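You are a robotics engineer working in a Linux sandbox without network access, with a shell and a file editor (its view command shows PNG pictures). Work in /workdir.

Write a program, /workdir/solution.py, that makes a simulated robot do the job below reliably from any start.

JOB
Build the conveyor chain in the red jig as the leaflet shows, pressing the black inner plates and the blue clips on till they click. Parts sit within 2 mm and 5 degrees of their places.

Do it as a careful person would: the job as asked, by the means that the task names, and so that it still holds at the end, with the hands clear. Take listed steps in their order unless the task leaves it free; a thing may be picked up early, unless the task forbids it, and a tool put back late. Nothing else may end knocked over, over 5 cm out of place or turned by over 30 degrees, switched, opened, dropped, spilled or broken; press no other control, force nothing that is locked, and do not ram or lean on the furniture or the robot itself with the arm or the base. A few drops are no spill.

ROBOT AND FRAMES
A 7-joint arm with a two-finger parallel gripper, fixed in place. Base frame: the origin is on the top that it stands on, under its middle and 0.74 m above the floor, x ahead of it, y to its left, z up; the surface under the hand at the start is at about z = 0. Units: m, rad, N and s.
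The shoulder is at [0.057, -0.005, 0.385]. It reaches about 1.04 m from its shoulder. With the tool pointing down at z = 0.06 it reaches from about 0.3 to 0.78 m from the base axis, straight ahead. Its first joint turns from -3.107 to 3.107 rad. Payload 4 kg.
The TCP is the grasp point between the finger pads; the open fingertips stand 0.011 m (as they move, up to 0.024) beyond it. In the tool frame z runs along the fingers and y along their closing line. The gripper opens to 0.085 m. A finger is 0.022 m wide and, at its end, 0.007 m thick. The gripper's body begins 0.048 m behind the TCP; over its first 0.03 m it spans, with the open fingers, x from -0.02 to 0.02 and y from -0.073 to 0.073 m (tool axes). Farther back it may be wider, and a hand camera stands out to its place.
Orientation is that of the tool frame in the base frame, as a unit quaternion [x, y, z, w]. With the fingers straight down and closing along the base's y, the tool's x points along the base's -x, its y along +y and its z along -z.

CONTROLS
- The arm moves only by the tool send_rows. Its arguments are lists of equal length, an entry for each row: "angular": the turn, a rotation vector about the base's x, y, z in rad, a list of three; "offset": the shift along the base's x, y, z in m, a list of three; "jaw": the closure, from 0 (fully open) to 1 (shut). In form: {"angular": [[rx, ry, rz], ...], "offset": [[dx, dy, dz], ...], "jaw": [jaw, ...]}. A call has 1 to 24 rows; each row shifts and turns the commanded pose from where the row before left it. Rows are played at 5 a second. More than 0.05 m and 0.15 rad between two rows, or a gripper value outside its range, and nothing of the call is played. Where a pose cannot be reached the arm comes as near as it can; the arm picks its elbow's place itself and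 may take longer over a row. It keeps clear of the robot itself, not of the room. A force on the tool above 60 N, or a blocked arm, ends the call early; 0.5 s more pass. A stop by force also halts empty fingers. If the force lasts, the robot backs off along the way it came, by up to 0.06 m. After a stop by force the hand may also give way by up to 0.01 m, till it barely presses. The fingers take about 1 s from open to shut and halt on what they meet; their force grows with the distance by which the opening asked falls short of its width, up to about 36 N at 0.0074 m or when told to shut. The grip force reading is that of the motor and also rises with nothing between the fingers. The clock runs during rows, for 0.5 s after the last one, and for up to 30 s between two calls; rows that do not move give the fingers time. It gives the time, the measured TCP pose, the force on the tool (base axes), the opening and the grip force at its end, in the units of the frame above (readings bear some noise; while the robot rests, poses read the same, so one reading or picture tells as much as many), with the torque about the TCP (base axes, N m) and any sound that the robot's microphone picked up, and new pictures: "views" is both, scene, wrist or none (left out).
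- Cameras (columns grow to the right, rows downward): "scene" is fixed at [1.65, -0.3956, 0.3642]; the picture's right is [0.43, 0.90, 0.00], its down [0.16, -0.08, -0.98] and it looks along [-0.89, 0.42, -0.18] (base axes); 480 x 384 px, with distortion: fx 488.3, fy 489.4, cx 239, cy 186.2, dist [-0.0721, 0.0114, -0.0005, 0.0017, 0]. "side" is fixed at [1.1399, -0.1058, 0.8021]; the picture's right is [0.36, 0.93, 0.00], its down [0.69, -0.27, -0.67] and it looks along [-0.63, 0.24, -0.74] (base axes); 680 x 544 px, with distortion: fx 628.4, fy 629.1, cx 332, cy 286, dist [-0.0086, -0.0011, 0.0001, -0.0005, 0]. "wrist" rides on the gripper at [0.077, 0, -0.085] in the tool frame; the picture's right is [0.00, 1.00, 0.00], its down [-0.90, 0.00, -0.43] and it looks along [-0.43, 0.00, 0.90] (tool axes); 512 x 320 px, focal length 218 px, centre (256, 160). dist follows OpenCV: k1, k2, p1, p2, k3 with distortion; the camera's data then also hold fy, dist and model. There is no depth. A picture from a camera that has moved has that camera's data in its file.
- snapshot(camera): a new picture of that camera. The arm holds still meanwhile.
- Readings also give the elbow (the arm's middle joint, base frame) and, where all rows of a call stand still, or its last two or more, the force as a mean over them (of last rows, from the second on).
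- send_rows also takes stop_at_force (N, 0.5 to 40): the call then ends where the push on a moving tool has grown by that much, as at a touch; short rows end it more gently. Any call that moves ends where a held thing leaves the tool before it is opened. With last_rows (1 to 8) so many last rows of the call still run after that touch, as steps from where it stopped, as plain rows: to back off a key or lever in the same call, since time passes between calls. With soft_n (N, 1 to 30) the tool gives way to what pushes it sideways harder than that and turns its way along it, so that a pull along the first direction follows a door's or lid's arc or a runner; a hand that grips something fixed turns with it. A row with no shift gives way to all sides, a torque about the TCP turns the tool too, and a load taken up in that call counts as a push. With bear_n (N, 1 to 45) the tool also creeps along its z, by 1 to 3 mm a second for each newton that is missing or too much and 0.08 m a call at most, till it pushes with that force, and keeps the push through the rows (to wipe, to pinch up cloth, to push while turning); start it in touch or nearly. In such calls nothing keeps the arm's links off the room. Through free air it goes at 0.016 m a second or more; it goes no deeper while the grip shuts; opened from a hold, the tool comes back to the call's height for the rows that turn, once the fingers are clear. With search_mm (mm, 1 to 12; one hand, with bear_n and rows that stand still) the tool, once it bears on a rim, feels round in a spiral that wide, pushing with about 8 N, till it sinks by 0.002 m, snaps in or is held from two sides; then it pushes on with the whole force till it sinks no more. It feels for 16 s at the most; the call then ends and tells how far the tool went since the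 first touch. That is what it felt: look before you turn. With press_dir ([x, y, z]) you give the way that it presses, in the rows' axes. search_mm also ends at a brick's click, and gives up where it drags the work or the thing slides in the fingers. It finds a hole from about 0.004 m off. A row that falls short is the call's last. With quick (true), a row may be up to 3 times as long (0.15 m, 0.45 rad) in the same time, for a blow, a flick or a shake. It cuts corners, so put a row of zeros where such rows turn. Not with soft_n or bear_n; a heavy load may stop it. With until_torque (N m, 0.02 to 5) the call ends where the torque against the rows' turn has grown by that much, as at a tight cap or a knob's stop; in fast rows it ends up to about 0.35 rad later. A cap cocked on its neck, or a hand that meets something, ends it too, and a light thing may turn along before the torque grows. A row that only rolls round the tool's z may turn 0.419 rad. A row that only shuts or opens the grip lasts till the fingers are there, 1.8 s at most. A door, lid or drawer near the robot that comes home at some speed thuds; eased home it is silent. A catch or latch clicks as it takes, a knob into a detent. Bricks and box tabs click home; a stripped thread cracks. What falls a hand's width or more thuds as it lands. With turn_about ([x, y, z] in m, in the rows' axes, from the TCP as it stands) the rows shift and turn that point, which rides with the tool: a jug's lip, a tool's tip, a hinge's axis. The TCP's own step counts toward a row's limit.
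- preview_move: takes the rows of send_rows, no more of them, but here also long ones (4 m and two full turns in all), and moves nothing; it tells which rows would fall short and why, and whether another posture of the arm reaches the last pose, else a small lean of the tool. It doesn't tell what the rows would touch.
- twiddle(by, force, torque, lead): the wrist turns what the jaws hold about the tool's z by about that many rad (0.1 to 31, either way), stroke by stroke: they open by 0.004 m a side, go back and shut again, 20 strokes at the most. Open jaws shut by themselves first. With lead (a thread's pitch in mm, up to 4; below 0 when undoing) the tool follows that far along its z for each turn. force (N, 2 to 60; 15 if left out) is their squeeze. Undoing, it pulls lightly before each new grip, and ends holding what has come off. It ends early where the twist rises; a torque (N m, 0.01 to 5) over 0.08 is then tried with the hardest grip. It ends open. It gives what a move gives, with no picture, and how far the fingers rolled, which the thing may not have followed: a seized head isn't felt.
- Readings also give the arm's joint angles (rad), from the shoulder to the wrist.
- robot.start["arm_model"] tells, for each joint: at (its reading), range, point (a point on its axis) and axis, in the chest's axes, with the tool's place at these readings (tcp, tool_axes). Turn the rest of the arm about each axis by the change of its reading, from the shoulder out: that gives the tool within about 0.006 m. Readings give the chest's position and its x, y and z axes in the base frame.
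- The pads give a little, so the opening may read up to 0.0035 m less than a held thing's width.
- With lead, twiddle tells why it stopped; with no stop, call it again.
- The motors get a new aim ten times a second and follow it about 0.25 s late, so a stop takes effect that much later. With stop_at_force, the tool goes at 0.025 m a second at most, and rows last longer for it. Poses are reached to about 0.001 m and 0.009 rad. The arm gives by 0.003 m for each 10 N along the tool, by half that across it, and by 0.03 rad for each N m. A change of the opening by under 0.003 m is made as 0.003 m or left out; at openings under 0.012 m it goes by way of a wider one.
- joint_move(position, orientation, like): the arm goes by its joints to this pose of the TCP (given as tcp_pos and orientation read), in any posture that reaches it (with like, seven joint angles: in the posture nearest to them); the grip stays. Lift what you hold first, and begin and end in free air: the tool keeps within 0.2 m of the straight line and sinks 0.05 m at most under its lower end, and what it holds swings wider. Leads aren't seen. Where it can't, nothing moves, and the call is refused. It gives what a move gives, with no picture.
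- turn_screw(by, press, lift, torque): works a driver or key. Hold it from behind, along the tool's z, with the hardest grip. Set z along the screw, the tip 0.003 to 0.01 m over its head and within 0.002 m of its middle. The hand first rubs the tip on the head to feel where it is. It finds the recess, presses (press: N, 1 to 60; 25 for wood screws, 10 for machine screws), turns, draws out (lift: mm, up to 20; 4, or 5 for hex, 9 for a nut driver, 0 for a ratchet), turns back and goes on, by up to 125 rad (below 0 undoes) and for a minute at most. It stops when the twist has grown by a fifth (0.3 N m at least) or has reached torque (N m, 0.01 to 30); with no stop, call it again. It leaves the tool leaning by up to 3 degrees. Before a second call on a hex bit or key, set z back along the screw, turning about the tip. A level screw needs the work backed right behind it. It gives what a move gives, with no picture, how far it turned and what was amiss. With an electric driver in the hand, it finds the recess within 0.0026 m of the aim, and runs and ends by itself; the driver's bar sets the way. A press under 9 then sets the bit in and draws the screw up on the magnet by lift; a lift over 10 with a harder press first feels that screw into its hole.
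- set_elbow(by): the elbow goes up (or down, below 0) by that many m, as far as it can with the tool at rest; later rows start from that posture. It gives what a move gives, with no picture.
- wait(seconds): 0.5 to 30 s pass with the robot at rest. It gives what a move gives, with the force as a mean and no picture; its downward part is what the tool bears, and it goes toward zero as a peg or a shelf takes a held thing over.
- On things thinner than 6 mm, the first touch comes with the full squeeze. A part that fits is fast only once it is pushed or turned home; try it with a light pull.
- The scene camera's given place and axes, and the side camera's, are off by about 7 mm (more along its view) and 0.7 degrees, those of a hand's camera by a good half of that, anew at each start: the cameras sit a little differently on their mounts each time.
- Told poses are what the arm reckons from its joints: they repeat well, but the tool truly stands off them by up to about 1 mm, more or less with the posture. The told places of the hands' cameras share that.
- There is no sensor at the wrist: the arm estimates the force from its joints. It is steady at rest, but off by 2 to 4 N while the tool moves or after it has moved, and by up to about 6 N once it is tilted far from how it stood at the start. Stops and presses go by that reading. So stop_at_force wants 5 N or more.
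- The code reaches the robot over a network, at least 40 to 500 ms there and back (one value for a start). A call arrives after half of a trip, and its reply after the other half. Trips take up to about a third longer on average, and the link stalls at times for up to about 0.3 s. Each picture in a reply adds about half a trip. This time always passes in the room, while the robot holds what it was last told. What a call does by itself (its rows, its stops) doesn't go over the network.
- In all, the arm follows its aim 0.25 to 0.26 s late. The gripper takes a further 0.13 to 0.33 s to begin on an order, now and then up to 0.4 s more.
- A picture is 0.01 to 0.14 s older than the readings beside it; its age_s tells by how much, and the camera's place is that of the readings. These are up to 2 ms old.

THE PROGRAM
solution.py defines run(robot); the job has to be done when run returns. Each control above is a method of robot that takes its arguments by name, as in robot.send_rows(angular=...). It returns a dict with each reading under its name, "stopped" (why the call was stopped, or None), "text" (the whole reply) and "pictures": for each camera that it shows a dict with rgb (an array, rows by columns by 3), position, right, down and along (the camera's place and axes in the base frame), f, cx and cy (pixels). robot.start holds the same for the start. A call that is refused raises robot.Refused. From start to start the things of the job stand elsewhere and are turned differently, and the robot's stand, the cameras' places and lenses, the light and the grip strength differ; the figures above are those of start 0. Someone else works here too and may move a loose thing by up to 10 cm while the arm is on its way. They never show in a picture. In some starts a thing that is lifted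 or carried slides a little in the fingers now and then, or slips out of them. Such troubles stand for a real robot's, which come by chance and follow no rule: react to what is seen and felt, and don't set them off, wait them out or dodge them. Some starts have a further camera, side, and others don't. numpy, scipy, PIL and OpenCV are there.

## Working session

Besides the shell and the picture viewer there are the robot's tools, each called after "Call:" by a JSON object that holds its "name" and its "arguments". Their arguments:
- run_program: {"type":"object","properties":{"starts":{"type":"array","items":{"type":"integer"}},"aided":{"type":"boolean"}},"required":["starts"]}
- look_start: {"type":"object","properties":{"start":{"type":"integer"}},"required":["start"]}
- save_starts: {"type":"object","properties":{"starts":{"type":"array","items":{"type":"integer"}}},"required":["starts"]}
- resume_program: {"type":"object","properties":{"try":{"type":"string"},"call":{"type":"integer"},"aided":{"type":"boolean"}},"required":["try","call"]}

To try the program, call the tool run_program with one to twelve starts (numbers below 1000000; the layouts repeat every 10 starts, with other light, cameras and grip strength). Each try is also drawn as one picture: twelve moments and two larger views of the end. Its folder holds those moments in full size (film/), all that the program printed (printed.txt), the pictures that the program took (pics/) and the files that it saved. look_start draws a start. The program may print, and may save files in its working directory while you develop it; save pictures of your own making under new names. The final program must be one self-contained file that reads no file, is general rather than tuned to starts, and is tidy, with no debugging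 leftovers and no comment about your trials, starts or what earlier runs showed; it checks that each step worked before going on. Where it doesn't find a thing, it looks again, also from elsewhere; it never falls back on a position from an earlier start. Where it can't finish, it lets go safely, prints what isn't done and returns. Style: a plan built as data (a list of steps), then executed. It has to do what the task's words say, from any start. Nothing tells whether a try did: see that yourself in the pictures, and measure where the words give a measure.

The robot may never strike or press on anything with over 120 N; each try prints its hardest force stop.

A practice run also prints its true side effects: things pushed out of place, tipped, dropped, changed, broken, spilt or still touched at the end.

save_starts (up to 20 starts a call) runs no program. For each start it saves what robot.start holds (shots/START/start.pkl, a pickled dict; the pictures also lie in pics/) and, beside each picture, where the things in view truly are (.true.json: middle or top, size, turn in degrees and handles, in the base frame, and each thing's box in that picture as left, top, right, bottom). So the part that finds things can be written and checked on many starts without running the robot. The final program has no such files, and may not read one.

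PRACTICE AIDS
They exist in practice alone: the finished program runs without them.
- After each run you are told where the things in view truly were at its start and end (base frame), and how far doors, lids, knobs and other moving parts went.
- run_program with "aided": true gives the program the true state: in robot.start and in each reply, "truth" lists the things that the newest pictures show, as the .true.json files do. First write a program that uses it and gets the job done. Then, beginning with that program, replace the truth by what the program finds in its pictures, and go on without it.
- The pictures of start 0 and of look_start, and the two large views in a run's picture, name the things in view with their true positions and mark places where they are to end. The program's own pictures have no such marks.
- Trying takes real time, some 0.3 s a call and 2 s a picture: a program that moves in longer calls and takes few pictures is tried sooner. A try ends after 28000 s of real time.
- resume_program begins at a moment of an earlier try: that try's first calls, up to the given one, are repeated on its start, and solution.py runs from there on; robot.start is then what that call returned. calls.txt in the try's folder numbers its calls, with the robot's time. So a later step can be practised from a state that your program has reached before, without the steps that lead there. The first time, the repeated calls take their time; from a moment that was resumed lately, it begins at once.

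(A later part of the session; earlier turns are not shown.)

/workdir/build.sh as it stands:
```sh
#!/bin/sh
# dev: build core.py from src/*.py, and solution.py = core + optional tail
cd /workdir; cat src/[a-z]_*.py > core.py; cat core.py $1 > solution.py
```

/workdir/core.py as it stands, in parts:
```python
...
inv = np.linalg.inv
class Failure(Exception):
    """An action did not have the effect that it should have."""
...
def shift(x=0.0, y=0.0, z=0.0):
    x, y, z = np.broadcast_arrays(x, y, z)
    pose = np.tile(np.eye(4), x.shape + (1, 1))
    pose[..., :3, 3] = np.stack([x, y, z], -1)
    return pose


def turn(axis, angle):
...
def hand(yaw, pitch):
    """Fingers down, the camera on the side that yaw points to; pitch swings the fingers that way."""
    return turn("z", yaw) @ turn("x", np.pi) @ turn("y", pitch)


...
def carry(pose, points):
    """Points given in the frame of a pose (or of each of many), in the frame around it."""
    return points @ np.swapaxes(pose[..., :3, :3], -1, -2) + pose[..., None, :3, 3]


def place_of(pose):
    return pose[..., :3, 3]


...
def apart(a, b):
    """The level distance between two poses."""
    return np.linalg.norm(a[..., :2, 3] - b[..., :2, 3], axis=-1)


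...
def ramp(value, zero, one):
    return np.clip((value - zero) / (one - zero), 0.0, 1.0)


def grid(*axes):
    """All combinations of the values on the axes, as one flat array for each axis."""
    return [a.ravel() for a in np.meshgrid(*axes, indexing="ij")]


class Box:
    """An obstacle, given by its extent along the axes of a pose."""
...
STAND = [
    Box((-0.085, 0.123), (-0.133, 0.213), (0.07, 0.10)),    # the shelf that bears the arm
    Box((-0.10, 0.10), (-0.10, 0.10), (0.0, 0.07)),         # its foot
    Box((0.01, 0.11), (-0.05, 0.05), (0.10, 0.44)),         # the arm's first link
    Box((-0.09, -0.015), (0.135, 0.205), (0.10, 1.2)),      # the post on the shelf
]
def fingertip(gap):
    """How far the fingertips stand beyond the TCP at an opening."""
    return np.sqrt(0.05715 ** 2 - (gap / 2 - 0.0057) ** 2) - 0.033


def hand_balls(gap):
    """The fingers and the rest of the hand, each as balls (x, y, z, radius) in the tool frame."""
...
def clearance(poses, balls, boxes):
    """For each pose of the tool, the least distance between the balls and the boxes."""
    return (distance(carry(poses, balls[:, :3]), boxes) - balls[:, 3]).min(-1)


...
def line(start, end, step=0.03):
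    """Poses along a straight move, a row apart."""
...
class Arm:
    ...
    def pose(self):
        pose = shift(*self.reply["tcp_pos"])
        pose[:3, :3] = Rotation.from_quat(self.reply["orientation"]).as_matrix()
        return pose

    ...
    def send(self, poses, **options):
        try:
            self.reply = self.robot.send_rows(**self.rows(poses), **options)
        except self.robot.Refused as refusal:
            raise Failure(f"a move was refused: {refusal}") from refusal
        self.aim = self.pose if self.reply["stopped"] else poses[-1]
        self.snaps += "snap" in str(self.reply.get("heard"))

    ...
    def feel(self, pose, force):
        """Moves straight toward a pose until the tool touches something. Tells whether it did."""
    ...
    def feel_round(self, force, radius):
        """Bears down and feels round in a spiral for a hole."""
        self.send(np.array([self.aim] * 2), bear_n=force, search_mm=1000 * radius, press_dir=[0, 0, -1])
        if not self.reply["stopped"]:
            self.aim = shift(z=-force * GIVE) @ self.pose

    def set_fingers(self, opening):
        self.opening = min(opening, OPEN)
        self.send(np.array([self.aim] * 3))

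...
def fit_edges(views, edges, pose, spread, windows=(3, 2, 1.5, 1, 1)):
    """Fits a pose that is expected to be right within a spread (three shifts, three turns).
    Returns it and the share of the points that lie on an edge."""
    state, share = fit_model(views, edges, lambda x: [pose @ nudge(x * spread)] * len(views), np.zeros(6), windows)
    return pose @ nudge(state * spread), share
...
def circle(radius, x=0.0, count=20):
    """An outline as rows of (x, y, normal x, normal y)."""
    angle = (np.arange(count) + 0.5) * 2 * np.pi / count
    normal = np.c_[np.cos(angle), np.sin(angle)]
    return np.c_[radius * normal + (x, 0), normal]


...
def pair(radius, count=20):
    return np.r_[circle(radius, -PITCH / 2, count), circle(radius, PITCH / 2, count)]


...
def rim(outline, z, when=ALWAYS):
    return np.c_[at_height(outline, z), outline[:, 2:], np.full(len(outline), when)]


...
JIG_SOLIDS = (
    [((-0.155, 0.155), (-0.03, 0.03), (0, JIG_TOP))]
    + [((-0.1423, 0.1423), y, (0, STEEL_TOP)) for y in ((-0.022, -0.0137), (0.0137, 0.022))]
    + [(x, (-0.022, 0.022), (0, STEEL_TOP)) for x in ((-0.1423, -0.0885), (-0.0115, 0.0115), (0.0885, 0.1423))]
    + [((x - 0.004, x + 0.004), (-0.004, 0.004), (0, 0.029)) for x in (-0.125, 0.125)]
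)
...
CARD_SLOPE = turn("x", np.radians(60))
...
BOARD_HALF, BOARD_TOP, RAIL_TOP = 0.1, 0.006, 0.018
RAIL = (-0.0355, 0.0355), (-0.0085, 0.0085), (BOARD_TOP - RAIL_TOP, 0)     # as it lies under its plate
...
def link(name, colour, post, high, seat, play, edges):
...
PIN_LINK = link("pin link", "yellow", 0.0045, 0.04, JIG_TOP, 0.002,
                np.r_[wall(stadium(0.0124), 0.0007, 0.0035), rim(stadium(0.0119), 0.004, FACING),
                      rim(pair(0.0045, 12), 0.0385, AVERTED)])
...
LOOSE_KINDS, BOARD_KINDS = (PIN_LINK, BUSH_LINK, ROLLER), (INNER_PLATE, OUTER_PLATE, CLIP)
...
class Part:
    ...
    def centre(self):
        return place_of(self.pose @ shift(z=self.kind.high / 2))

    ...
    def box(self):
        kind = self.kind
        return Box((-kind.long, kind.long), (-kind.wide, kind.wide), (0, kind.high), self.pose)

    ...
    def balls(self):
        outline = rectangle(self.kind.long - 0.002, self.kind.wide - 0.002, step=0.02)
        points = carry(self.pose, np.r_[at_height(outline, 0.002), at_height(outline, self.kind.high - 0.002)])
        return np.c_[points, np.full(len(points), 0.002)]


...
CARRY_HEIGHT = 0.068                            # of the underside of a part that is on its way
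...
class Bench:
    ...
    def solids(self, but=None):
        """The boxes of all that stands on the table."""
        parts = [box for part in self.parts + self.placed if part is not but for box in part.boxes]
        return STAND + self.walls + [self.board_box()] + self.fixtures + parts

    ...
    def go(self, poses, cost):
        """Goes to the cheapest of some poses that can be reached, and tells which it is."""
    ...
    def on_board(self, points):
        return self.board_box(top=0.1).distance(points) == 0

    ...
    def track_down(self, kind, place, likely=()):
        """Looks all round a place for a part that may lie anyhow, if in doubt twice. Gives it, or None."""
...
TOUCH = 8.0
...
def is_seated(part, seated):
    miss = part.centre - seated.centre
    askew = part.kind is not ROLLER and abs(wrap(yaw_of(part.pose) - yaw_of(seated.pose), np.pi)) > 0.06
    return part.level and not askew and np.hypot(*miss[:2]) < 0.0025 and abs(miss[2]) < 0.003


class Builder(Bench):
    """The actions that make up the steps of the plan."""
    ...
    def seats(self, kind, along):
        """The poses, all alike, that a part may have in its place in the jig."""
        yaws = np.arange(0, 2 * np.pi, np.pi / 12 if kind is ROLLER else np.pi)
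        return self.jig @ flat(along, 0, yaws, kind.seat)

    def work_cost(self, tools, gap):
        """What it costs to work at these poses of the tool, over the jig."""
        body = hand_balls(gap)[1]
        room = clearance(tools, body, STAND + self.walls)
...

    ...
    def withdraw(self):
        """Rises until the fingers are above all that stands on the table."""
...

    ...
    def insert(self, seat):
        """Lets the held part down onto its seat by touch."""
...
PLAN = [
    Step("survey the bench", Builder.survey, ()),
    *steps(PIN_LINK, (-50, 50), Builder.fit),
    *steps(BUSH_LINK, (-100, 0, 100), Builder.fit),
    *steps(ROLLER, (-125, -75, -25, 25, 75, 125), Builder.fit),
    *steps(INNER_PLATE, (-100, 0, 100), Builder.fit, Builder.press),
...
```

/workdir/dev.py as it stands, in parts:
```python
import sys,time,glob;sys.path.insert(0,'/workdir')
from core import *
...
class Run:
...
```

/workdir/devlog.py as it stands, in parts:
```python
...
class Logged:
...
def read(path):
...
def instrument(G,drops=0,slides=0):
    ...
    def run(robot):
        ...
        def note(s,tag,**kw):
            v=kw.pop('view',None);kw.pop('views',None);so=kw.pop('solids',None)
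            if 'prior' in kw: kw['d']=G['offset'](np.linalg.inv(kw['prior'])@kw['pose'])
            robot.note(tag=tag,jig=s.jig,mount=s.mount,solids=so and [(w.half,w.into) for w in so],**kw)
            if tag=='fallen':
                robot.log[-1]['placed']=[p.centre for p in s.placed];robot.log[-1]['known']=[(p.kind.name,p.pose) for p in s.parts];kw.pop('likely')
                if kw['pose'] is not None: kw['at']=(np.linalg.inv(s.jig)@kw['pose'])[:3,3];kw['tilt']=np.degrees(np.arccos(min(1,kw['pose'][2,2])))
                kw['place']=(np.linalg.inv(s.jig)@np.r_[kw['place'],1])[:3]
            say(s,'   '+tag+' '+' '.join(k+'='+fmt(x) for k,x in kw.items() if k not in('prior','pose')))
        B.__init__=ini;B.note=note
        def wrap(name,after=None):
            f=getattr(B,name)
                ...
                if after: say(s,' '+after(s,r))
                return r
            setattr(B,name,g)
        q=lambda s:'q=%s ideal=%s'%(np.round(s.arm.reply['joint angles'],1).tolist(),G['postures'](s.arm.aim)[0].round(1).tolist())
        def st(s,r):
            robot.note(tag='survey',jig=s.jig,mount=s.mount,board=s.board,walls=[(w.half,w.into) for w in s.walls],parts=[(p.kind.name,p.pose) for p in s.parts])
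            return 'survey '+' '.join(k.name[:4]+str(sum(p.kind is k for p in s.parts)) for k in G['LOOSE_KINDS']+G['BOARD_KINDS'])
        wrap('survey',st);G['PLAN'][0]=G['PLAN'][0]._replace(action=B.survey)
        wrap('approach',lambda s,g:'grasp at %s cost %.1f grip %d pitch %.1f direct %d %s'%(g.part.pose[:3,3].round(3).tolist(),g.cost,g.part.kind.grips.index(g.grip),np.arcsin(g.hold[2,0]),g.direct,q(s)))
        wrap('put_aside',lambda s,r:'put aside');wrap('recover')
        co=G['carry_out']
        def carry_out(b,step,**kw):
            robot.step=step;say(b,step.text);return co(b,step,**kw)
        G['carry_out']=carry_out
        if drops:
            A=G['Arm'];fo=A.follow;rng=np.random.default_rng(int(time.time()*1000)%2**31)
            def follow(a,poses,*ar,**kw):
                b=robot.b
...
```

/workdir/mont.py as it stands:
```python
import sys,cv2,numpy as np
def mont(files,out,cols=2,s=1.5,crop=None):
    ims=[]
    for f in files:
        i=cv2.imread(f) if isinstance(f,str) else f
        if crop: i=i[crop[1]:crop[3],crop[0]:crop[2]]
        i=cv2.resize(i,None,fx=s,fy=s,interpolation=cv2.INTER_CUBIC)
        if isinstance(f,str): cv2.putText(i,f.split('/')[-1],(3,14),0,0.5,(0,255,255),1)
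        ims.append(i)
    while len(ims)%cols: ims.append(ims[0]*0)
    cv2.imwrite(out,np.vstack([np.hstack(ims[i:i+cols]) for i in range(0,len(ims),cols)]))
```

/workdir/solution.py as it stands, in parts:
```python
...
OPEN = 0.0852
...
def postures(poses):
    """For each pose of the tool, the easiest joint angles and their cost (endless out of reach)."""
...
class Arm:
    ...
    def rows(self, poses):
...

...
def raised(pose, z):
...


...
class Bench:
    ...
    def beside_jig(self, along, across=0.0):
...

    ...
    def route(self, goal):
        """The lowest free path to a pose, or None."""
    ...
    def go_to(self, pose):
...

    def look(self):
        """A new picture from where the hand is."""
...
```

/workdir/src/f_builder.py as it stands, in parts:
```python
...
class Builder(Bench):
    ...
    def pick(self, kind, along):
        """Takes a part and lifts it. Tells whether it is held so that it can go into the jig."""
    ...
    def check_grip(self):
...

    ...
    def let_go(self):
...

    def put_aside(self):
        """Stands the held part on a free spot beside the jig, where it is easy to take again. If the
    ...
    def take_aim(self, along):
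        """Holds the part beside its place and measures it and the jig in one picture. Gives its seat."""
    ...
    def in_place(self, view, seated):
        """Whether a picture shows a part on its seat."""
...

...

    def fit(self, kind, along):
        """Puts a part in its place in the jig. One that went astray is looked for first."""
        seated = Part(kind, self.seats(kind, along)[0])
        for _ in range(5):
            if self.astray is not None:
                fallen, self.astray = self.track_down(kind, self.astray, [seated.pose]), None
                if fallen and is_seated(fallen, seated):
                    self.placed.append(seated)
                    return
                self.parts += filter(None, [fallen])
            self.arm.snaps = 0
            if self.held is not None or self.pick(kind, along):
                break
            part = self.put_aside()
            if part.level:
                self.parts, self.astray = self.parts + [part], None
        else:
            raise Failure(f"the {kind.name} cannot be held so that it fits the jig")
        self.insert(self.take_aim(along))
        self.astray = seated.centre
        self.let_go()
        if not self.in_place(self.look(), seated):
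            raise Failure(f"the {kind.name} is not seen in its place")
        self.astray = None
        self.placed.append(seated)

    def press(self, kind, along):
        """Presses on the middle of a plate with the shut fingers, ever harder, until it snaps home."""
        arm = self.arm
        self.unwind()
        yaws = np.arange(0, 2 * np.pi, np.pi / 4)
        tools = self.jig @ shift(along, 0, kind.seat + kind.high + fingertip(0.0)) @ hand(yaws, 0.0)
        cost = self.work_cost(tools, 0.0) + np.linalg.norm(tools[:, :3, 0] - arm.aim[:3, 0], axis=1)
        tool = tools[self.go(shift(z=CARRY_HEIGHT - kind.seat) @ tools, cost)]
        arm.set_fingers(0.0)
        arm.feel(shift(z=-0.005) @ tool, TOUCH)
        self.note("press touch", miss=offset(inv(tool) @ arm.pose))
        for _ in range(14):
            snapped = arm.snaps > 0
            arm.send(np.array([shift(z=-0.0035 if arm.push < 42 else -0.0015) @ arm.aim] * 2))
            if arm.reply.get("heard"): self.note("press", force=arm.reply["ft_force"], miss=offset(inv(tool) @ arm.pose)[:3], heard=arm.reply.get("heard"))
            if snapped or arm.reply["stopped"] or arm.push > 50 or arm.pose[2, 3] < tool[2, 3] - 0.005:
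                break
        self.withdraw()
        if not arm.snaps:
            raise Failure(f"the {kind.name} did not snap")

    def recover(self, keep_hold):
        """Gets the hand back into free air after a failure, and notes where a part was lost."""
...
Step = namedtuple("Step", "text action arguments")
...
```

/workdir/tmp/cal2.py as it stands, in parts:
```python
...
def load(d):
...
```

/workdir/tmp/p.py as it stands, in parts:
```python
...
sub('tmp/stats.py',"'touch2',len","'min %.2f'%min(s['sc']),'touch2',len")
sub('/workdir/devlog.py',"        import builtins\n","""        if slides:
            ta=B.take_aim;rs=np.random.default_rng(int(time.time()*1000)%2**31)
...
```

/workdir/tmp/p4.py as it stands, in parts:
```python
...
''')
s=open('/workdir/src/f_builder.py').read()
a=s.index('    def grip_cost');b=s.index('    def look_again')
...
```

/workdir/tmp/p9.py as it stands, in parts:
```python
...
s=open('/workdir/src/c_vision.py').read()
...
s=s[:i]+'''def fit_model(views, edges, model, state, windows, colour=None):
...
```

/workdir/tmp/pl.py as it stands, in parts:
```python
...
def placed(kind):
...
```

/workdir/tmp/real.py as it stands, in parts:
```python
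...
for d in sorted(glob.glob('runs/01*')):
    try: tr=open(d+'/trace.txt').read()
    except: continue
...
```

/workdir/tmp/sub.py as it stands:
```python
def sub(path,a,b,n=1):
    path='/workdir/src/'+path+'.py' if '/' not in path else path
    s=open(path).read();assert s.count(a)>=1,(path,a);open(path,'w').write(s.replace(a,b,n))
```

```bash
cd /workdir && export OMP_NUM_THREADS=1 && cp -r src tmp/src_ctx8a && python3 - <<'EOF'
import sys;sys.path.insert(0,'tmp')
from sub import sub
sub('d_things','''BUSH_LINK = link(''','''PIN_TIPS = np.r_[rim(pair(0.0045, 24), 0.0385), rim(pair(0.003, 16), 0.04)]
BUSH_LINK = link(''')
sub('d_things','''RESTING_TILTS =''','''def rocked(seat):
    """A pin link's seat, and the two poses in which it would ride on an edge of its pocket."""
    side = np.array([0, -1, 1])
    return seat @ shift(0, 0.002 * side, 0.0024 * side ** 2) @ turn("x", 0.19 * side)


def pins_upright(view, seat):
    """Whether the tips of the pins show where a link that lies flat in its pocket has them."""
    shares = [fit_edges([view], PIN_TIPS, pose, (0.001, 0.001, 0.0005, 0, 0, 0))[1] for pose in rocked(seat)]
    return np.argmax(shares) == 0


RESTING_TILTS =''')
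sub('f_builder','''ok=score > 0.38 and is_seated(part, seated))
        return score > 0.38 and is_seated(part, seated)''','''ok=score > 0.38 and is_seated(part, seated), pins=seated.kind is not PIN_LINK or pins_upright(view, seated.pose))
        return (score > 0.38 and is_seated(part, seated)
                and (seated.kind is not PIN_LINK or pins_upright(view, seated.pose)))''')
sub('f_builder','''self.track_down(kind, self.astray, [seated.pose])''','''self.track_down(kind, self.astray, rocked(seated.pose))''')
sub('f_builder','''        chance = np.where(drop, 0.8, 1) * np.where(along, 0.75, 1) * np.where(swing, 0.85, 1)
''','''        chance = np.where(drop, 0.8, 1) * np.where(along, 0.75, 1) * np.where(swing, 0.85, 1)
        chance[1:] *= np.exp(-(apart(np.array([part.pose for part in parts]), poses)[1:] / 0.004) ** 2)
''')
sub('b_arm','''    def feel_round(self, force, radius):
        """Bears down and feels round in a spiral for a hole."""
        self.send(np.array([self.aim] * 2), bear_n=force, search_mm=1000 * radius, press_dir=[0, 0, -1])
        if not self.reply["stopped"]:
''','''    def bear(self, poses, force, **options):
        """Follows some poses while bearing down with a force."""
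        self.send(poses, bear_n=force, press_dir=[0, 0, -1], **options)
        if not self.reply["stopped"]:
''')
sub('f_builder','''arm.feel_round(TOUCH, 0.003)''','''arm.bear(np.array([arm.aim] * 2), TOUCH, search_mm=3)''')
sub('f_builder','''    def approach(self, kind, along):''','''    def on_rail(self, part):
        return abs(part.pose[2, 3] - RAIL_TOP) < 0.002 and self.on_board(part.centre)

    def drag(self, part):
        """Bears lightly on a part with the shut fingers, and draws it to where it has more room."""
        arm = self.arm
        self.parts.remove(part)
        beside = [box for box in self.solids() if box.top > part.balls[:, 2].min()]
        ways = shift(*np.multiply.outer(circle(0.04, count=16)[:, :2].T, np.linspace(0.1, 1, 7)))
        room = clearance(ways, part.balls, beside)
        way = ways[np.argmax(room[:, -1] + 10 * np.minimum(room, 0).mean(1)), -1]
        yaws, pitches = grid(np.arange(0, 2 * np.pi, np.pi / 8), np.linspace(-0.6, 0.6, 5))
        tools = shift(*part.centre) @ hand(yaws, pitches) @ shift(z=-fingertip(0.0))
        squeeze = ramp(clearance(shift(z=0.004) @ tools, hand_balls(0.0)[0], beside), 0.006, -0.002)
        cost = self.work_cost(tools, 0.0) + self.work_cost(way @ tools, 0.0) + 20 * pitches ** 2 + 10 * squeeze
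        tool = tools[self.go(shift(z=CARRY_HEIGHT) @ tools, cost)]
        self.astray, self.misses = place_of(way @ shift(*part.centre)), []
        arm.set_fingers(0.0)
        if arm.feel(shift(z=-0.004) @ tool, TOUCH):
            arm.bear(line(arm.aim, way @ arm.aim, 0.002), 5.0)
        self.withdraw()

    def approach(self, kind, along):''')
sub('f_builder','''            if not np.isfinite(grasp.cost):
                self.parts =''','''            leans = kind in BOARD_KINDS and not grasp.part.level and grasp.part.centre[2] < RAIL_TOP
            if (leans or len(self.misses) > 1 or np.isinf(grasp.cost)) and not self.on_rail(grasp.part):
                self.drag(grasp.part)
                raise Failure(f"the {kind.name} had to be drawn into the open first")
            if np.isinf(grasp.cost):
                self.parts =''')
sub('f_builder','''        if abs(part.pose[2, 3] - RAIL_TOP) < 0.002 and self.on_board(part.centre):
            self.fixtures''','''        if self.on_rail(part):
            self.fixtures''')
EOF
cat > tail_resume.py <<'EOF'


# ---- dev tail: goes on from a logged run
__import__('sys').path.insert(0,'/workdir')
import devlog
def _resume(b):
    import pickle
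    S=pickle.load(open('/workdir/tmp/resume.pkl','rb'))
    b.jig,b.mount,b.board,b.green,b.card,b.astray=S['jig'],S['mount'],S['board'],S['green'],S['card'],S['astray']
    def boxes(L):
        out=[]
        for h,i in L: out.append(Box(*np.c_[-h,h],inv(i)))
        return out
    K={k.name:k for k in LOOSE_KINDS+BOARD_KINDS}
    b.walls=boxes(S['walls']);b.screens=STAND+[Box((-0.22, 0.22), (0.035, 0.31), (-0.2, 0.005), b.card @ CARD_SLOPE)]
    b.fixtures=[Box(*e,b.jig) for e in JIG_SOLIDS]+[Box(*RAIL,p) for p in S['rails']];b.parts=[Part(K[k],p) for k,p in S['parts']]
    b.placed=[Part(s.arguments[0],b.seats(*s.arguments)[0]) for s in PLAN[1:S['first']] if s.text.startswith('fit')]
    b.arm.opening=b.arm.gap
    PLAN[1:]=PLAN[S['first']:S['last']]
    _go[0]=1
_go=[0]
Builder.survey=_resume
_co=carry_out
def carry_out(b,step):
    return _co(b,step)
_run=run
def run(robot):
    b=Builder(robot);_resume(b)
    for step in PLAN[1:]:
        if not carry_out(b,step): break
run=devlog.instrument(globals())
EOF
cat > tmp/mkres.py <<'EOF'
"mkres.py RUN CALL 'step text' NSTEPS [astray x y z in jig mm]"
import sys,pickle;sys.path.insert(0,'/workdir')
from dev import *
R=Run('runs/'+sys.argv[1]);call=int(sys.argv[2]);first=[s.text for s in PLAN].index(sys.argv[3]);b=R.b;n=[n for n in R.notes if n['tag']=='survey'][0]
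h,i=n['walls'][1];card=inv(i)@shift(0,-.61,-.3)
tr={}
for e in R.calls[:call+1]:
    if 'wrist' in e['reply'] and e['reply'].get('truth'): last=e['reply']['truth']
used=[np.array(l.split('grasp at ')[1].split(']')[0][1:].split(','),float) for l in open(R.d+'/trace.txt') if 'grasp at' in l and int(l.split()[0])<=call]
gone=lambda p:any(np.linalg.norm(u[:2]-p[:2,3])<.015 for u in used)
S=dict(jig=b.jig,mount=b.mount,board=b.board,green=b.green,card=card,walls=n['walls'],first=first,last=first+int(sys.argv[4]),
 astray=carry(b.jig,np.array([sys.argv[5:8]],float)/1e3)[0] if len(sys.argv)>5 else None,
 parts=[(k,p) for k,p in n['parts'] if not gone(p)],rails=[p for k,p in n['parts'] if gone(p) and p[2,3]>.01])
pickle.dump(S,open('tmp/resume.pkl','wb'));print([k for k,p in S['parts']],len(S['rails']))
EOF
./build.sh tail_resume.py; python3 tmp/mkres.py 025_start236 364 'fit the inner plate at +100 mm' 2 -171 51 5; sed -n '362,366p' runs/025_start236/calls.txt
```

```text
['outer plate', 'outer plate', 'clip', 'clip'] 3
362 927.0 s send_rows
363 928.1 s send_rows
364 930.0 s send_rows
365 935.1 s send_rows
366 936.0 s send_rows
```

Call:
{"name": "resume_program", "arguments": {"try": "025_start236", "call": 364, "aided": true}}

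```text
start 236: the program ran to its end; ended at 1184 s after 96 calls; force stops 0; side effects: none; picture: runs/026_start236/film.png
truly, at the start (base frame, m): pin link middle [0.765, 0.096, 0.02], turned -52.0 degrees; outer plate middle [0.172, 0.202, 0.02], turned 11.0 degrees; pin link middle [0.83, 0.222, 0.02], turned -5.0 degrees; outer plate middle [0.152, 0.31, 0.02], turned 11.0 degrees; bush link middle [0.76, 0.43, 0.012], turned -88.0 degrees; bush link middle [0.503, 0.334, 0.012], turned -170.0 degrees; bush link middle [0.623, 0.061, 0.012], turned 84.0 degrees; nylon roller middle [0.494, 0.068, 0.008], turned -113.0 degrees; nylon roller middle [0.71, 0.178, 0.008], turned 58.0 degrees; nylon roller middle [0.379, 0.337, 0.008], turned -149.0 degrees; nylon roller middle [0.416, 0.08, 0.008], turned -8.0 degrees; nylon roller middle [0.546, 0.268, 0.008], turned 0.0 degrees; nylon roller middle [0.619, 0.373, 0.008], turned 117.0 degrees; push-on clip middle [0.162, 0.256, 0.019], turned 11.0 degrees; push-on clip middle [0.141, 0.364, 0.019], turned 11.0 degrees; inner plate middle [0.277, 0.222, 0.02], turned 11.0 degrees
truly, at the end (base frame, m): pin link middle [0.45, 0.185, 0.032], turned 0.0 degrees; outer plate middle [0.172, 0.202, 0.02], turned 11.0 degrees; pin link middle [0.55, 0.185, 0.032], turned -180.0 degrees; outer plate middle [0.152, 0.31, 0.02], turned 11.0 degrees; bush link middle [0.6, 0.185, 0.028], turned 180.0 degrees; bush link middle [0.4, 0.185, 0.028], turned 180.0 degrees; bush link middle [0.5, 0.185, 0.028], turned -179.0 degrees; nylon roller middle [0.425, 0.185, 0.028], turned -114.0 degrees; nylon roller middle [0.525, 0.185, 0.028], turned 86.0 degrees; nylon roller middle [0.379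, 0.337, 0.008], turned -149.0 degrees; nylon roller middle [0.375, 0.185, 0.028], turned 123.0 degrees; nylon roller middle [0.475, 0.185, 0.028], turned 34.0 degrees; nylon roller middle [0.575, 0.186, 0.028], turned 15.0 degrees; push-on clip middle [0.162, 0.256, 0.019], turned 11.0 degrees; push-on clip middle [0.141, 0.364, 0.019], turned 11.0 degrees; inner plate middle [0.277, 0.222, 0.02], turned 11.0 degrees
real time 350 s, calls 112
```

```bash
cd /workdir && cut -c1-200 runs/026_start236/trace.txt; sed -n '1,77p' runs/025_start236/trace.txt | grep -E "survey|grasp at|fit the|##" | cut -c1-100
```

```text
  0   936 fit the inner plate at +100 mm
 11   960    fallen kind=inner plate place=[-171.0, 51.0, 5.0] score=0.82 at=[-244.3, 145.4, 19.2] tilt=0.00
 23   988    fallen kind=inner plate place=[-244.3, 145.4, 21.2] score=0.75 at=[-233.7, 91.4, 19.8] tilt=6.19
 32  1011  grasp at [0.266, 0.276, 0.02] cost 25.4 grip 0 pitch -0.1 direct 0 q=[0.8, 0.7, 0.0, 2.2, -0.5, 0.3, -0.1] ideal=[0.8, 0.7, 0.0, 2.2, -0.5, 0.3, -0.1]
 36  1020  ## fit the inner plate at +100 mm, attempt 1: stopped in row 7: the held thing left the tool; the commanded pose is now the measured one
 47  1044    fallen kind=inner plate place=[-234.0, 90.6, -0.0] score=0.88 at=[-244.2, 145.6, 18.5] tilt=0.00
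 53  1061  grasp at [0.256, 0.33, 0.018] cost 0.3 grip 0 pitch 0.0 direct 1 q=[1.2, 0.7, 0.2, 2.1, -0.3, 0.4, -0.5] ideal=[1.0, 0.7, -0.0, 2.1, 0.0, 0.3, -0.9]
 58  1072  ## fit the inner plate at +100 mm, attempt 2: stopped in row 7: the held thing left the tool; the commanded pose is now the measured one
 66  1094    fallen kind=inner plate place=[-88.4, 103.6, -0.0] score=0.84 at=[-141.0, 116.8, -0.0] tilt=0.00
 68  1107  grasp at [0.358, 0.302, 0.0] cost 0.3 grip 0 pitch 0.0 direct 1 q=[0.9, 0.8, 0.2, 1.9, -0.3, 0.4, -0.4] ideal=[0.8, 0.8, -0.0, 1.9, -0.0, 0.4, -0.7]
 74  1121    inhand kind=inner plate best=0 score=0.91 first=0.91 d=[-0.8, 0.3, -0.5, 2.0, 7.5, 3.2]
 76  1126    touch miss=[-1.2, -0.3, 2.4, 1.8, 1.7, 1.9]
 77  1128    touch2 miss=[-1.4, -0.4, 2.0, -0.2, 7.7, 3.9]
 78  1137    search miss=[-0.1, 1.0, 2.3, -16.2, 9.7, 1.9] text=stopped in row 2: it sank and bears again, or is held from two sides; the commanded pose is now the measured one
 78  1137  ## fit the inner plate at +100 mm, attempt 3: the inner plate does not go down onto its seat
 81  1142    inhand kind=inner plate best=0 score=0.91 first=0.91 d=[0.1, -0.1, -0.3, 0.7, 5.1, 0.2]
 83  1147    touch miss=[-0.8, 0.1, 2.1, -1.6, 2.8, 1.2]
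 84  1148    touch2 miss=[-0.9, -0.1, 1.6, 4.4, 0.8, -0.8]
 85  1165    search miss=[-0.1, -0.4, 1.7, -9.5, 2.8, -4.8] text=chest axes: [[1.0, 0.0, 0.0001], [0.0, 1.0, 0.0], [-0.0001, 0.0, 1.0]]
 88  1170    placed d=[-0.5, 0.6, 0.8, 0.0, 0.0, -5.6] score=0.78 ok=True pins=True
 88  1170 press the inner plate at +100 mm
 91  1177    press touch miss=[0.2, -0.9, -0.7, 4.0, -2.0, 0.7]
 94  1181    press force=[-5.4, -1.9, 15.4] miss=[0.3, -0.7, 1.1] heard=snap
  0     0 survey the bench
 24    57  survey pin 2 bush3 roll6 inne3 oute2 clip2
 24    57 fit the pin link at -50 mm
 26    65  grasp at [0.764, 0.096, -0.0] cost 0.3 grip 0 pitch 0.0 direct 1 q=[0.1, 1.3, -0.1, 0.5, 
 37    92 fit the pin link at +50 mm
 39    98  grasp at [0.83, 0.222, -0.0] cost 9.2 grip 2 pitch 0.2 direct 0 q=[0.2, 1.3, -0.2, 0.5, 0
 43   107  ## fit the pin link at +50 mm, attempt 1: stopped in row 8: the held thing left the tool;
 54   139  grasp at [0.825, 0.224, -0.0] cost 0.8 grip 0 pitch 0.3 direct 1 q=[0.2, 1.3, -0.2, 0.6, 
 58   149  ## fit the pin link at +50 mm, attempt 2: stopped in row 8: the held thing left the tool;
 69   181  grasp at [0.818, 0.228, -0.0] cost 0.8 grip 0 pitch 0.3 direct 1 q=[0.2, 1.3, -0.2, 0.6, 
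 80   209 fit the bush link at -100 mm
 82   214  grasp at [0.502, 0.334, 0.0] cost 0.3 grip 0 pitch -0.1 direct 1 q=[0.8, 1.0, 0.4, 1.5, -
 93   238 fit the bush link at +0 mm
 95   244  grasp at [0.622, 0.061, 0.0] cost 0.2 grip 0 pitch 0.0 direct 1 q=[0.2, 1.0, 0.1, 1.4, -0
107   272 fit the bush link at +100 mm
109   278  grasp at [0.76, 0.429, 0.0] cost 9.4 grip 1 pitch 0.3 direct 0 q=[0.4, 1.3, -0.2, 0.6, 0.
119   305  grasp at [0.699, 0.325, 0.0] cost 0.2 grip 0 pitch 0.0 direct 1 q=[0.5, 1.4, 0.0, 0.4, -0
130   332 fit the roller at -125 mm
132   339  grasp at [0.416, 0.08, 0.0] cost 0.2 grip 0 pitch 0.0 direct 1 q=[0.2, 0.7, -0.0, 2.1, -0
144   367 fit the roller at -75 mm
146   373  grasp at [0.494, 0.068, 0.0] cost 0.1 grip 0 pitch 0.0 direct 1 q=[-0.1, 0.8, -0.3, 1.9, 
157   397 fit the roller at -25 mm
159   403  grasp at [0.546, 0.268, 0.0] cost 0.0 grip 0 pitch 0.0 direct 1 q=[0.3, 1.0, -0.3, 1.4, 0
164   415  ## fit the roller at -25 mm, attempt 1: stopped in row 10: the held thing left the tool; 
189   491  grasp at [0.494, 0.243, 0.013] cost 21.7 grip 0 pitch 1.3 direct 0 q=[0.3, 1.3, 0.2, 0.9,
192   498  ## fit the roller at -25 mm, attempt 2: the fingers did not close on the roller
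207   538  grasp at [0.488, 0.243, 0.012] cost 24.0 grip 0 pitch 1.5 direct 0 q=[0.6, 1.0, 0.3, 1.3,
235   608  grasp at [0.533, 0.295, 0.0] cost 0.0 grip 0 pitch 0.0 direct 1 q=[0.0, 1.4, -1.4, 1.4, -
246   634 fit the roller at +25 mm
250   654  grasp at [0.71, 0.177, 0.0] cost 0.0 grip 0 pitch 0.0 direct 1 q=[0.2, 1.2, -0.1, 0.8, 0.
261   680 fit the roller at +75 mm
263   685  grasp at [0.618, 0.373, -0.0] cost 0.0 grip 0 pitch 0.0 direct 1 q=[0.5, 1.2, -0.2, 0.9, 
274   711 fit the roller at +125 mm
276   716  grasp at [0.379, 0.337, 0.0] cost 0.1 grip 0 pitch 0.0 direct 1 q=[0.8, 0.8, -0.0, 1.8, 0
```

View /workdir/runs/026_start236/film.png

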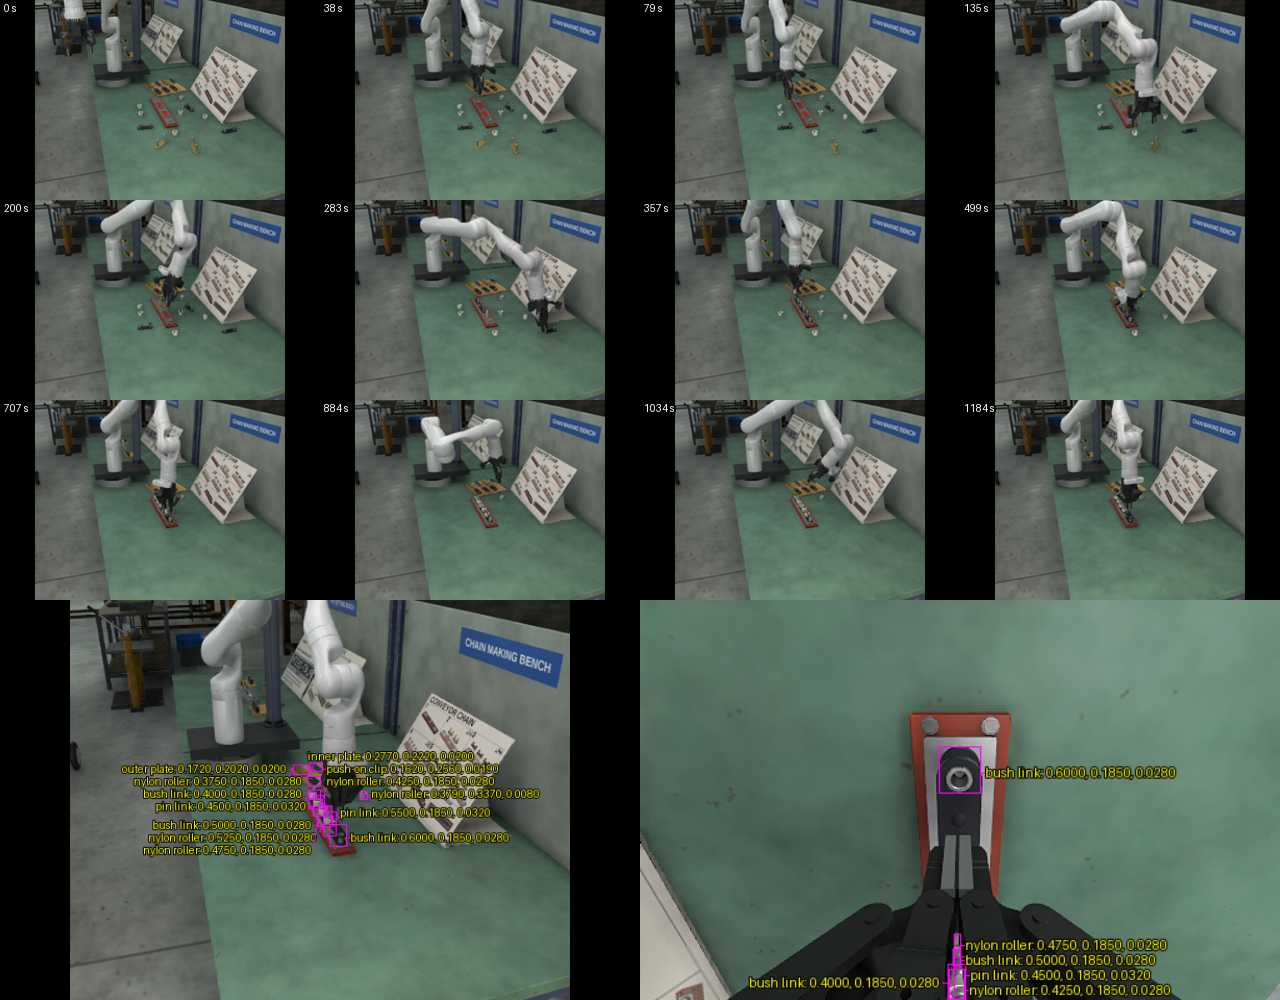

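```bash
cd /workdir && export OMP_NUM_THREADS=1 && python3 - <<'EOF'
import sys;sys.path.insert(0,'tmp')
from sub import sub
s=open('src/f_builder.py').read()
a=s.index('    def fit(self, kind, along):');b=s.index('        self.insert(self.take_aim(along))')
s=s[:a]+'''    def fetch(self, seated, along):
        """Gets a part into the fingers so that it fits the jig. One that went astray is looked for
        first; tells False if that is found on its seat after all."""
        kind = seated.kind
        for _ in range(5):
            if self.astray is not None:
                fallen, self.astray = self.track_down(kind, self.astray, rocked(seated.pose)), None
                if fallen and is_seated(fallen, seated):
                    return False
                self.parts += filter(None, [fallen])
            self.arm.snaps = 0
            if self.held is not None or self.pick(kind, along):
                return True
            part = self.put_aside()
            if part.level:
                self.parts, self.astray = self.parts + [part], None
        raise Failure(f"the {kind.name} cannot be held so that it fits the jig")

    def fit(self, kind, along):
        """Puts a part in its place in the jig."""
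        seated = Part(kind, self.seats(kind, along)[0])
        if self.fetch(seated, along):
            self.insert(self.take_aim(along))
            self.astray = seated.centre
            self.let_go()
            if not self.in_place(self.look(), seated):
                raise Failure(f"the {kind.name} is not seen in its place")
            self.astray = None
        self.placed.append(seated)

'''+s[s.index('    def press(self, kind, along):'):]
open('src/f_builder.py','w').write(s)
EOF
cat > tail_juggle.py <<'EOF'


# ---- dev tail: drops parts again and again, and gets them back
__import__('sys').path.insert(0,'/workdir')
import devlog,time
_rng=np.random.default_rng(int(time.time()*1000)%2**31)
def _get(b,kind,along):
    b.fetch(Part(kind,b.seats(kind,along)[0]),along);b.go_to(raised(b.arm.aim,0.09));b.check_grip()
def _drop(b,kind,along):
    a=b.arm;r=_rng.random();c=place_of(a.aim@b.held.pose)
    for _ in range(20):
        if kind in BOARD_KINDS and r<.5: p=place_of(b.board@shift(*_rng.uniform(-.085,.085,2)))
        elif kind in BOARD_KINDS and r<.8: p=place_of(b.board@turn('z',_rng.integers(4)*np.pi/2)@shift(_rng.uniform(.085,.12),_rng.uniform(-.1,.1)))
        elif r<.35: p=c+np.r_[_rng.normal(size=2)*.02,0]
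        else: p=b.beside_jig(_rng.uniform(-.19,.19),_rng.uniform(-.07,.07))
        goal=shift(p[0]-c[0],p[1]-c[1],CARRY_HEIGHT-(a.aim@b.held.pose)[2,3])@a.aim
        goal=shift(*place_of(goal))@turn('z',_rng.normal()*.25)@shift(*-place_of(goal))@goal
        if b.room(goal[None])[0]>.012 and np.isfinite(postures(goal)[1]) and b.route(goal) is not None: break
    else: goal=a.aim
    b.go_to(goal);b.check_grip();th=_rng.uniform(0,7);way=shift(.01*np.cos(th),.01*np.sin(th))
    poses=np.array([np.linalg.matrix_power(way,k)@goal for k in (0,1,2,3)]);rows=a.rows(poses);rows['jaw']=[float(ramp(a.gap+.012,OPEN,0))]*4
    a.reply=a.robot.send_rows(**rows);a.aim=poses[-1];a.set_fingers(a.gap+.006);a.set_fingers(0);b.recover(True)
def run(robot):
    b=Builder(robot)
    if not carry_out(b,PLAN[0]): return
    kinds=list(KINDS);_rng.shuffle(kinds)
    for kind in kinds:
        for n in range(CYCLES):
            if not carry_out(b,Step('get %s %d'%(kind.name,n),_get,(kind,.05))): b.recover(False);b.astray=None;b.misses=[];print('LOST');break
            try:
                if n<CYCLES-1: carry_out(b,Step('drop',lambda b,*a:b.held and _drop(b,*a),(kind,.05)))
                else: part=b.put_aside();b.parts.append(part);b.astray=None
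            except Failure: b.recover(False)
KINDS=BOARD_KINDS;CYCLES=4
run=devlog.instrument(globals())
EOF
python3 - <<'EOF'
s=open('/workdir/devlog.py').read()
s=s.replace("""                kw['place']=""","""                if kw['pose'] is not None:
                    tr=[e['reply']['truth'] for e in robot.log if e.get('reply',{}).get('truth') and 'wrist' in e['reply']][-4:];c=G['Part'](next(k for k in G['LOOSE_KINDS']+G['BOARD_KINDS'] if k.name==kw['kind']),kw['pose']).centre
                    tr=[t for T_ in tr for t in T_ if kw['kind'] in t['name'].replace('nylon ','') and np.linalg.norm(t['centre']-c)<.02]
                    if tr: kw['true']='%.1fmm,%d'%(np.linalg.norm(tr[-1]['centre']-c)*1e3,tr[-1]['tilt'])
                kw['place']=""")
s=s.replace("wrap('recover')","wrap('recover');wrap('drag',lambda s,r:'DRAG '+s.arm.reply['text'][:0])")
open('/workdir/devlog.py','w').write(s)
EOF
./build.sh tail_juggle.py; python3 -c "
import ast;ast.parse(open('solution.py').read())"
```

```text
(no output)
```

Call:
{"name": "run_program", "arguments": {"starts": [60,63,66,67], "aided": true}}

```text
start 60: the program ran to its end; ended at 824 s after 366 calls; force stops 0; side effects: none; picture: runs/027_start60/film.png
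truly, at the start (base frame, m): pin link middle [0.414, 0.047, 0.02], turned 176.0 degrees; outer plate middle [0.166, 0.126, 0.02], turned -1.0 degrees; pin link middle [0.715, 0.018, 0.02], turned -107.0 degrees; outer plate middle [0.169, 0.236, 0.02], turned -1.0 degrees; bush link middle [0.747, 0.313, 0.012], turned 0.0 degrees; bush link middle [0.787, 0.109, 0.012], turned 100.0 degrees; bush link middle [0.886, 0.21, 0.012], turned 41.0 degrees; nylon roller middle [0.395, 0.27, 0.008], turned -117.0 degrees; nylon roller middle [0.346, 0.341, 0.008], turned -15.0 degrees; nylon roller middle [0.642, 0.228, 0.008], turned -166.0 degrees; nylon roller middle [0.723, 0.249, 0.008], turned -95.0 degrees; nylon roller middle [0.549, 0.299, 0.008], turned 109.0 degrees; nylon roller middle [0.589, 0.372, 0.008], turned -138.0 degrees; push-on clip middle [0.168, 0.181, 0.019], turned -1.0 degrees; push-on clip middle [0.17, 0.291, 0.019], turned -1.0 degrees; inner plate middle [0.272, 0.124, 0.02], turned -1.0 degrees
truly, at the end (base frame, m): pin link middle [0.414, 0.047, 0.02], turned 176.0 degrees; outer plate middle [0.245, 0.288, 0.01], turned 7.0 degrees; pin link middle [0.715, 0.018, 0.02], turned -107.0 degrees; outer plate middle [0.46, 0.325, 0.002], turned -89.0 degrees; bush link middle [0.747, 0.313, 0.012], turned 0.0 degrees; bush link middle [0.787, 0.109, 0.012], turned 100.0 degrees; bush link middle [0.886, 0.21, 0.012], turned 41.0 degrees; nylon roller middle [0.395, 0.27, 0.008], turned -117.0 degrees; nylon roller middle [0.346, 0.341, 0.008], turned -15.0 degrees; nylon roller middle [0.642, 0.228, 0.008], turned -166.0 degrees; nylon roller middle [0.723, 0.249, 0.008], turned -95.0 degrees; nylon roller middle [0.549, 0.299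, 0.008], turned 109.0 degrees; nylon roller middle [0.589, 0.372, 0.008], turned -138.0 degrees; push-on clip middle [0.605, 0.131, 0.001], turned -3.0 degrees; push-on clip middle [0.175, 0.278, 0.012], turned -1.0 degrees; inner plate middle [0.62, 0.045, 0.002], turned 90.0 degrees
real time 829 s, calls 380

start 63: the program ran to its end; ended at 2966 s after 1546 calls; force stops 0; side effects: none; picture: runs/027_start63/film.png
truly, at the start (base frame, m): pin link middle [0.59, 0.324, 0.02], turned -102.0 degrees; outer plate middle [0.025, 0.25, 0.02], turned -13.0 degrees; pin link middle [0.675, 0.146, 0.02], turned -94.0 degrees; outer plate middle [0.05, 0.357, 0.02], turned -13.0 degrees; bush link middle [0.747, 0.046, 0.012], turned -28.0 degrees; bush link middle [0.413, 0.355, 0.012], turned -149.0 degrees; bush link middle [0.751, 0.137, 0.012], turned 144.0 degrees; nylon roller middle [0.324, 0.304, 0.008], turned -5.0 degrees; nylon roller middle [0.434, 0.289, 0.008], turned -68.0 degrees; nylon roller middle [0.258, 0.039, 0.008], turned -105.0 degrees; nylon roller middle [0.504, 0.304, 0.008], turned -144.0 degrees; nylon roller middle [0.698, 0.264, 0.008], turned -26.0 degrees; nylon roller middle [0.794, 0.255, 0.008], turned -5.0 degrees; push-on clip middle [0.038, 0.303, 0.019], turned -13.0 degrees; push-on clip middle [0.063, 0.41, 0.019], turned -13.0 degrees; inner plate middle [0.128, 0.225, 0.02], turned -13.0 degrees
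truly, at the end (base frame, m): pin link middle [0.59, 0.324, 0.02], turned -102.0 degrees; outer plate middle [0.085, 0.231, 0.014], turned 8.0 degrees; pin link middle [0.675, 0.146, 0.02], turned -94.0 degrees; outer plate middle [0.05, 0.238, 0.01], turned -4.0 degrees; bush link middle [0.747, 0.046, 0.012], turned -28.0 degrees; bush link middle [0.271, 0.321, 0.01], turned -158.0 degrees; bush link middle [0.751, 0.137, 0.012], turned 144.0 degrees; nylon roller middle [0.329, 0.281, 0.011], turned 0.0 degrees; nylon roller middle [0.434, 0.289, 0.008], turned -68.0 degrees; nylon roller middle [0.258, 0.039, 0.008], turned -105.0 degrees; nylon roller middle [0.504, 0.304, 0.008], turned -144.0 degrees; nylon roller middle [0.698, 0.264, 0.008], turned -26.0 degrees; nylon roller middle [0.794, 0.255, 0.008], turned -5.0 degrees; push-on clip middle [0.024, 0.248, 0.013], turned 0.0 degrees; push-on clip middle [0.104, 0.338, 0.009], turned -28.0 degrees; inner plate middle [0.321, 0.374, 0.002], turned 180.0 degrees
real time 2480 s, calls 1591

start 66: the program ran to its end; ended at 1107 s after 461 calls; force stops 0; side effects: none; picture: runs/027_start66/film.png
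truly, at the start (base frame, m): pin link middle [0.765, 0.096, 0.02], turned -52.0 degrees; outer plate middle [0.172, 0.202, 0.02], turned 11.0 degrees; pin link middle [0.83, 0.222, 0.02], turned -5.0 degrees; outer plate middle [0.152, 0.31, 0.02], turned 11.0 degrees; bush link middle [0.76, 0.43, 0.012], turned -88.0 degrees; bush link middle [0.503, 0.334, 0.012], turned -170.0 degrees; bush link middle [0.623, 0.061, 0.012], turned 84.0 degrees; nylon roller middle [0.494, 0.068, 0.008], turned -113.0 degrees; nylon roller middle [0.71, 0.178, 0.008], turned 58.0 degrees; nylon roller middle [0.379, 0.337, 0.008], turned -149.0 degrees; nylon roller middle [0.416, 0.08, 0.008], turned -8.0 degrees; nylon roller middle [0.546, 0.268, 0.008], turned 0.0 degrees; nylon roller middle [0.619, 0.373, 0.008], turned 117.0 degrees; push-on clip middle [0.162, 0.256, 0.019], turned 11.0 degrees; push-on clip middle [0.141, 0.364, 0.019], turned 11.0 degrees; inner plate middle [0.277, 0.222, 0.02], turned 11.0 degrees
truly, at the end (base frame, m): 
real time 1095 s, calls 478

start 67: the program ran to its end; ended at 1265 s after 544 calls; force stops 0; side effects: ch inner1 is still touched; picture: runs/027_start67/film.png
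truly, at the start (base frame, m): pin link middle [0.759, 0.258, 0.02], turned 46.0 degrees; outer plate middle [0.148, 0.244, 0.02], turned -19.0 degrees; pin link middle [0.847, 0.387, 0.02], turned 58.0 degrees; outer plate middle [0.184, 0.348, 0.02], turned -19.0 degrees; bush link middle [0.628, 0.313, 0.012], turned -176.0 degrees; bush link middle [0.729, 0.067, 0.012], turned -72.0 degrees; bush link middle [0.524, 0.035, 0.012], turned -103.0 degrees; nylon roller middle [0.445, 0.348, 0.008], turned 123.0 degrees; nylon roller middle [0.533, 0.444, 0.008], turned 51.0 degrees; nylon roller middle [0.533, 0.311, 0.008], turned -139.0 degrees; nylon roller middle [0.355, 0.125, 0.008], turned 12.0 degrees; nylon roller middle [0.668, 0.435, 0.008], turned -20.0 degrees; nylon roller middle [0.539, 0.136, 0.008], turned 120.0 degrees; push-on clip middle [0.166, 0.296, 0.019], turned -19.0 degrees; push-on clip middle [0.203, 0.4, 0.019], turned -19.0 degrees; inner plate middle [0.248, 0.209, 0.02], turned -19.0 degrees
truly, at the end (base frame, m): pin link middle [0.759, 0.258, 0.02], turned 46.0 degrees; outer plate middle [0.46, 0.098, 0.002], turned 90.0 degrees; pin link middle [0.847, 0.387, 0.02], turned 58.0 degrees; outer plate middle [0.218, 0.374, 0.01], turned -14.0 degrees; bush link middle [0.628, 0.313, 0.012], turned -176.0 degrees; bush link middle [0.729, 0.067, 0.012], turned -72.0 degrees; bush link middle [0.524, 0.035, 0.012], turned -103.0 degrees; nylon roller middle [0.445, 0.348, 0.008], turned 123.0 degrees; nylon roller middle [0.533, 0.444, 0.008], turned 51.0 degrees; nylon roller middle [0.533, 0.311, 0.008], turned -139.0 degrees; nylon roller middle [0.355, 0.125, 0.008], turned 12.0 degrees; nylon roller middle [0.668,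 0.435, 0.008], turned -20.0 degrees; nylon roller middle [0.539, 0.136, 0.008], turned 120.0 degrees; push-on clip middle [0.168, 0.298, 0.019], turned -18.0 degrees; push-on clip middle [0.199, 0.39, 0.013], turned -18.0 degrees; inner plate middle [0.543, 0.134, 0.195], turned 65.0 degrees
Traceback (most recent call last):
  File "solution.py", line 341, in travel
    self.follow(piece, rest=2)
    ~~~~~~~~~~~^^^^^^^^^^^^^^^
  File "solution.py", line 289, in follow
    raise Failure(self.reply["stopped"] or "the arm fell short of its aim")
<run_path>.Failure: the arm fell short of its aim

During handling of the above exception, another exception occurred:

Traceback (most recent call last):
  File "solution.py", line 341, in travel
    self.follow(piece, rest=2)
    ~~~~~~~~~~~^^^^^^^^^^^^^^^
  File "solution.py", line 289, in follow
    raise Failure(self.reply["stopped"] or "the arm fell short of its aim")
<run_path>.Failure: the arm fell short of its aim
real time 1185 s, calls 566
```

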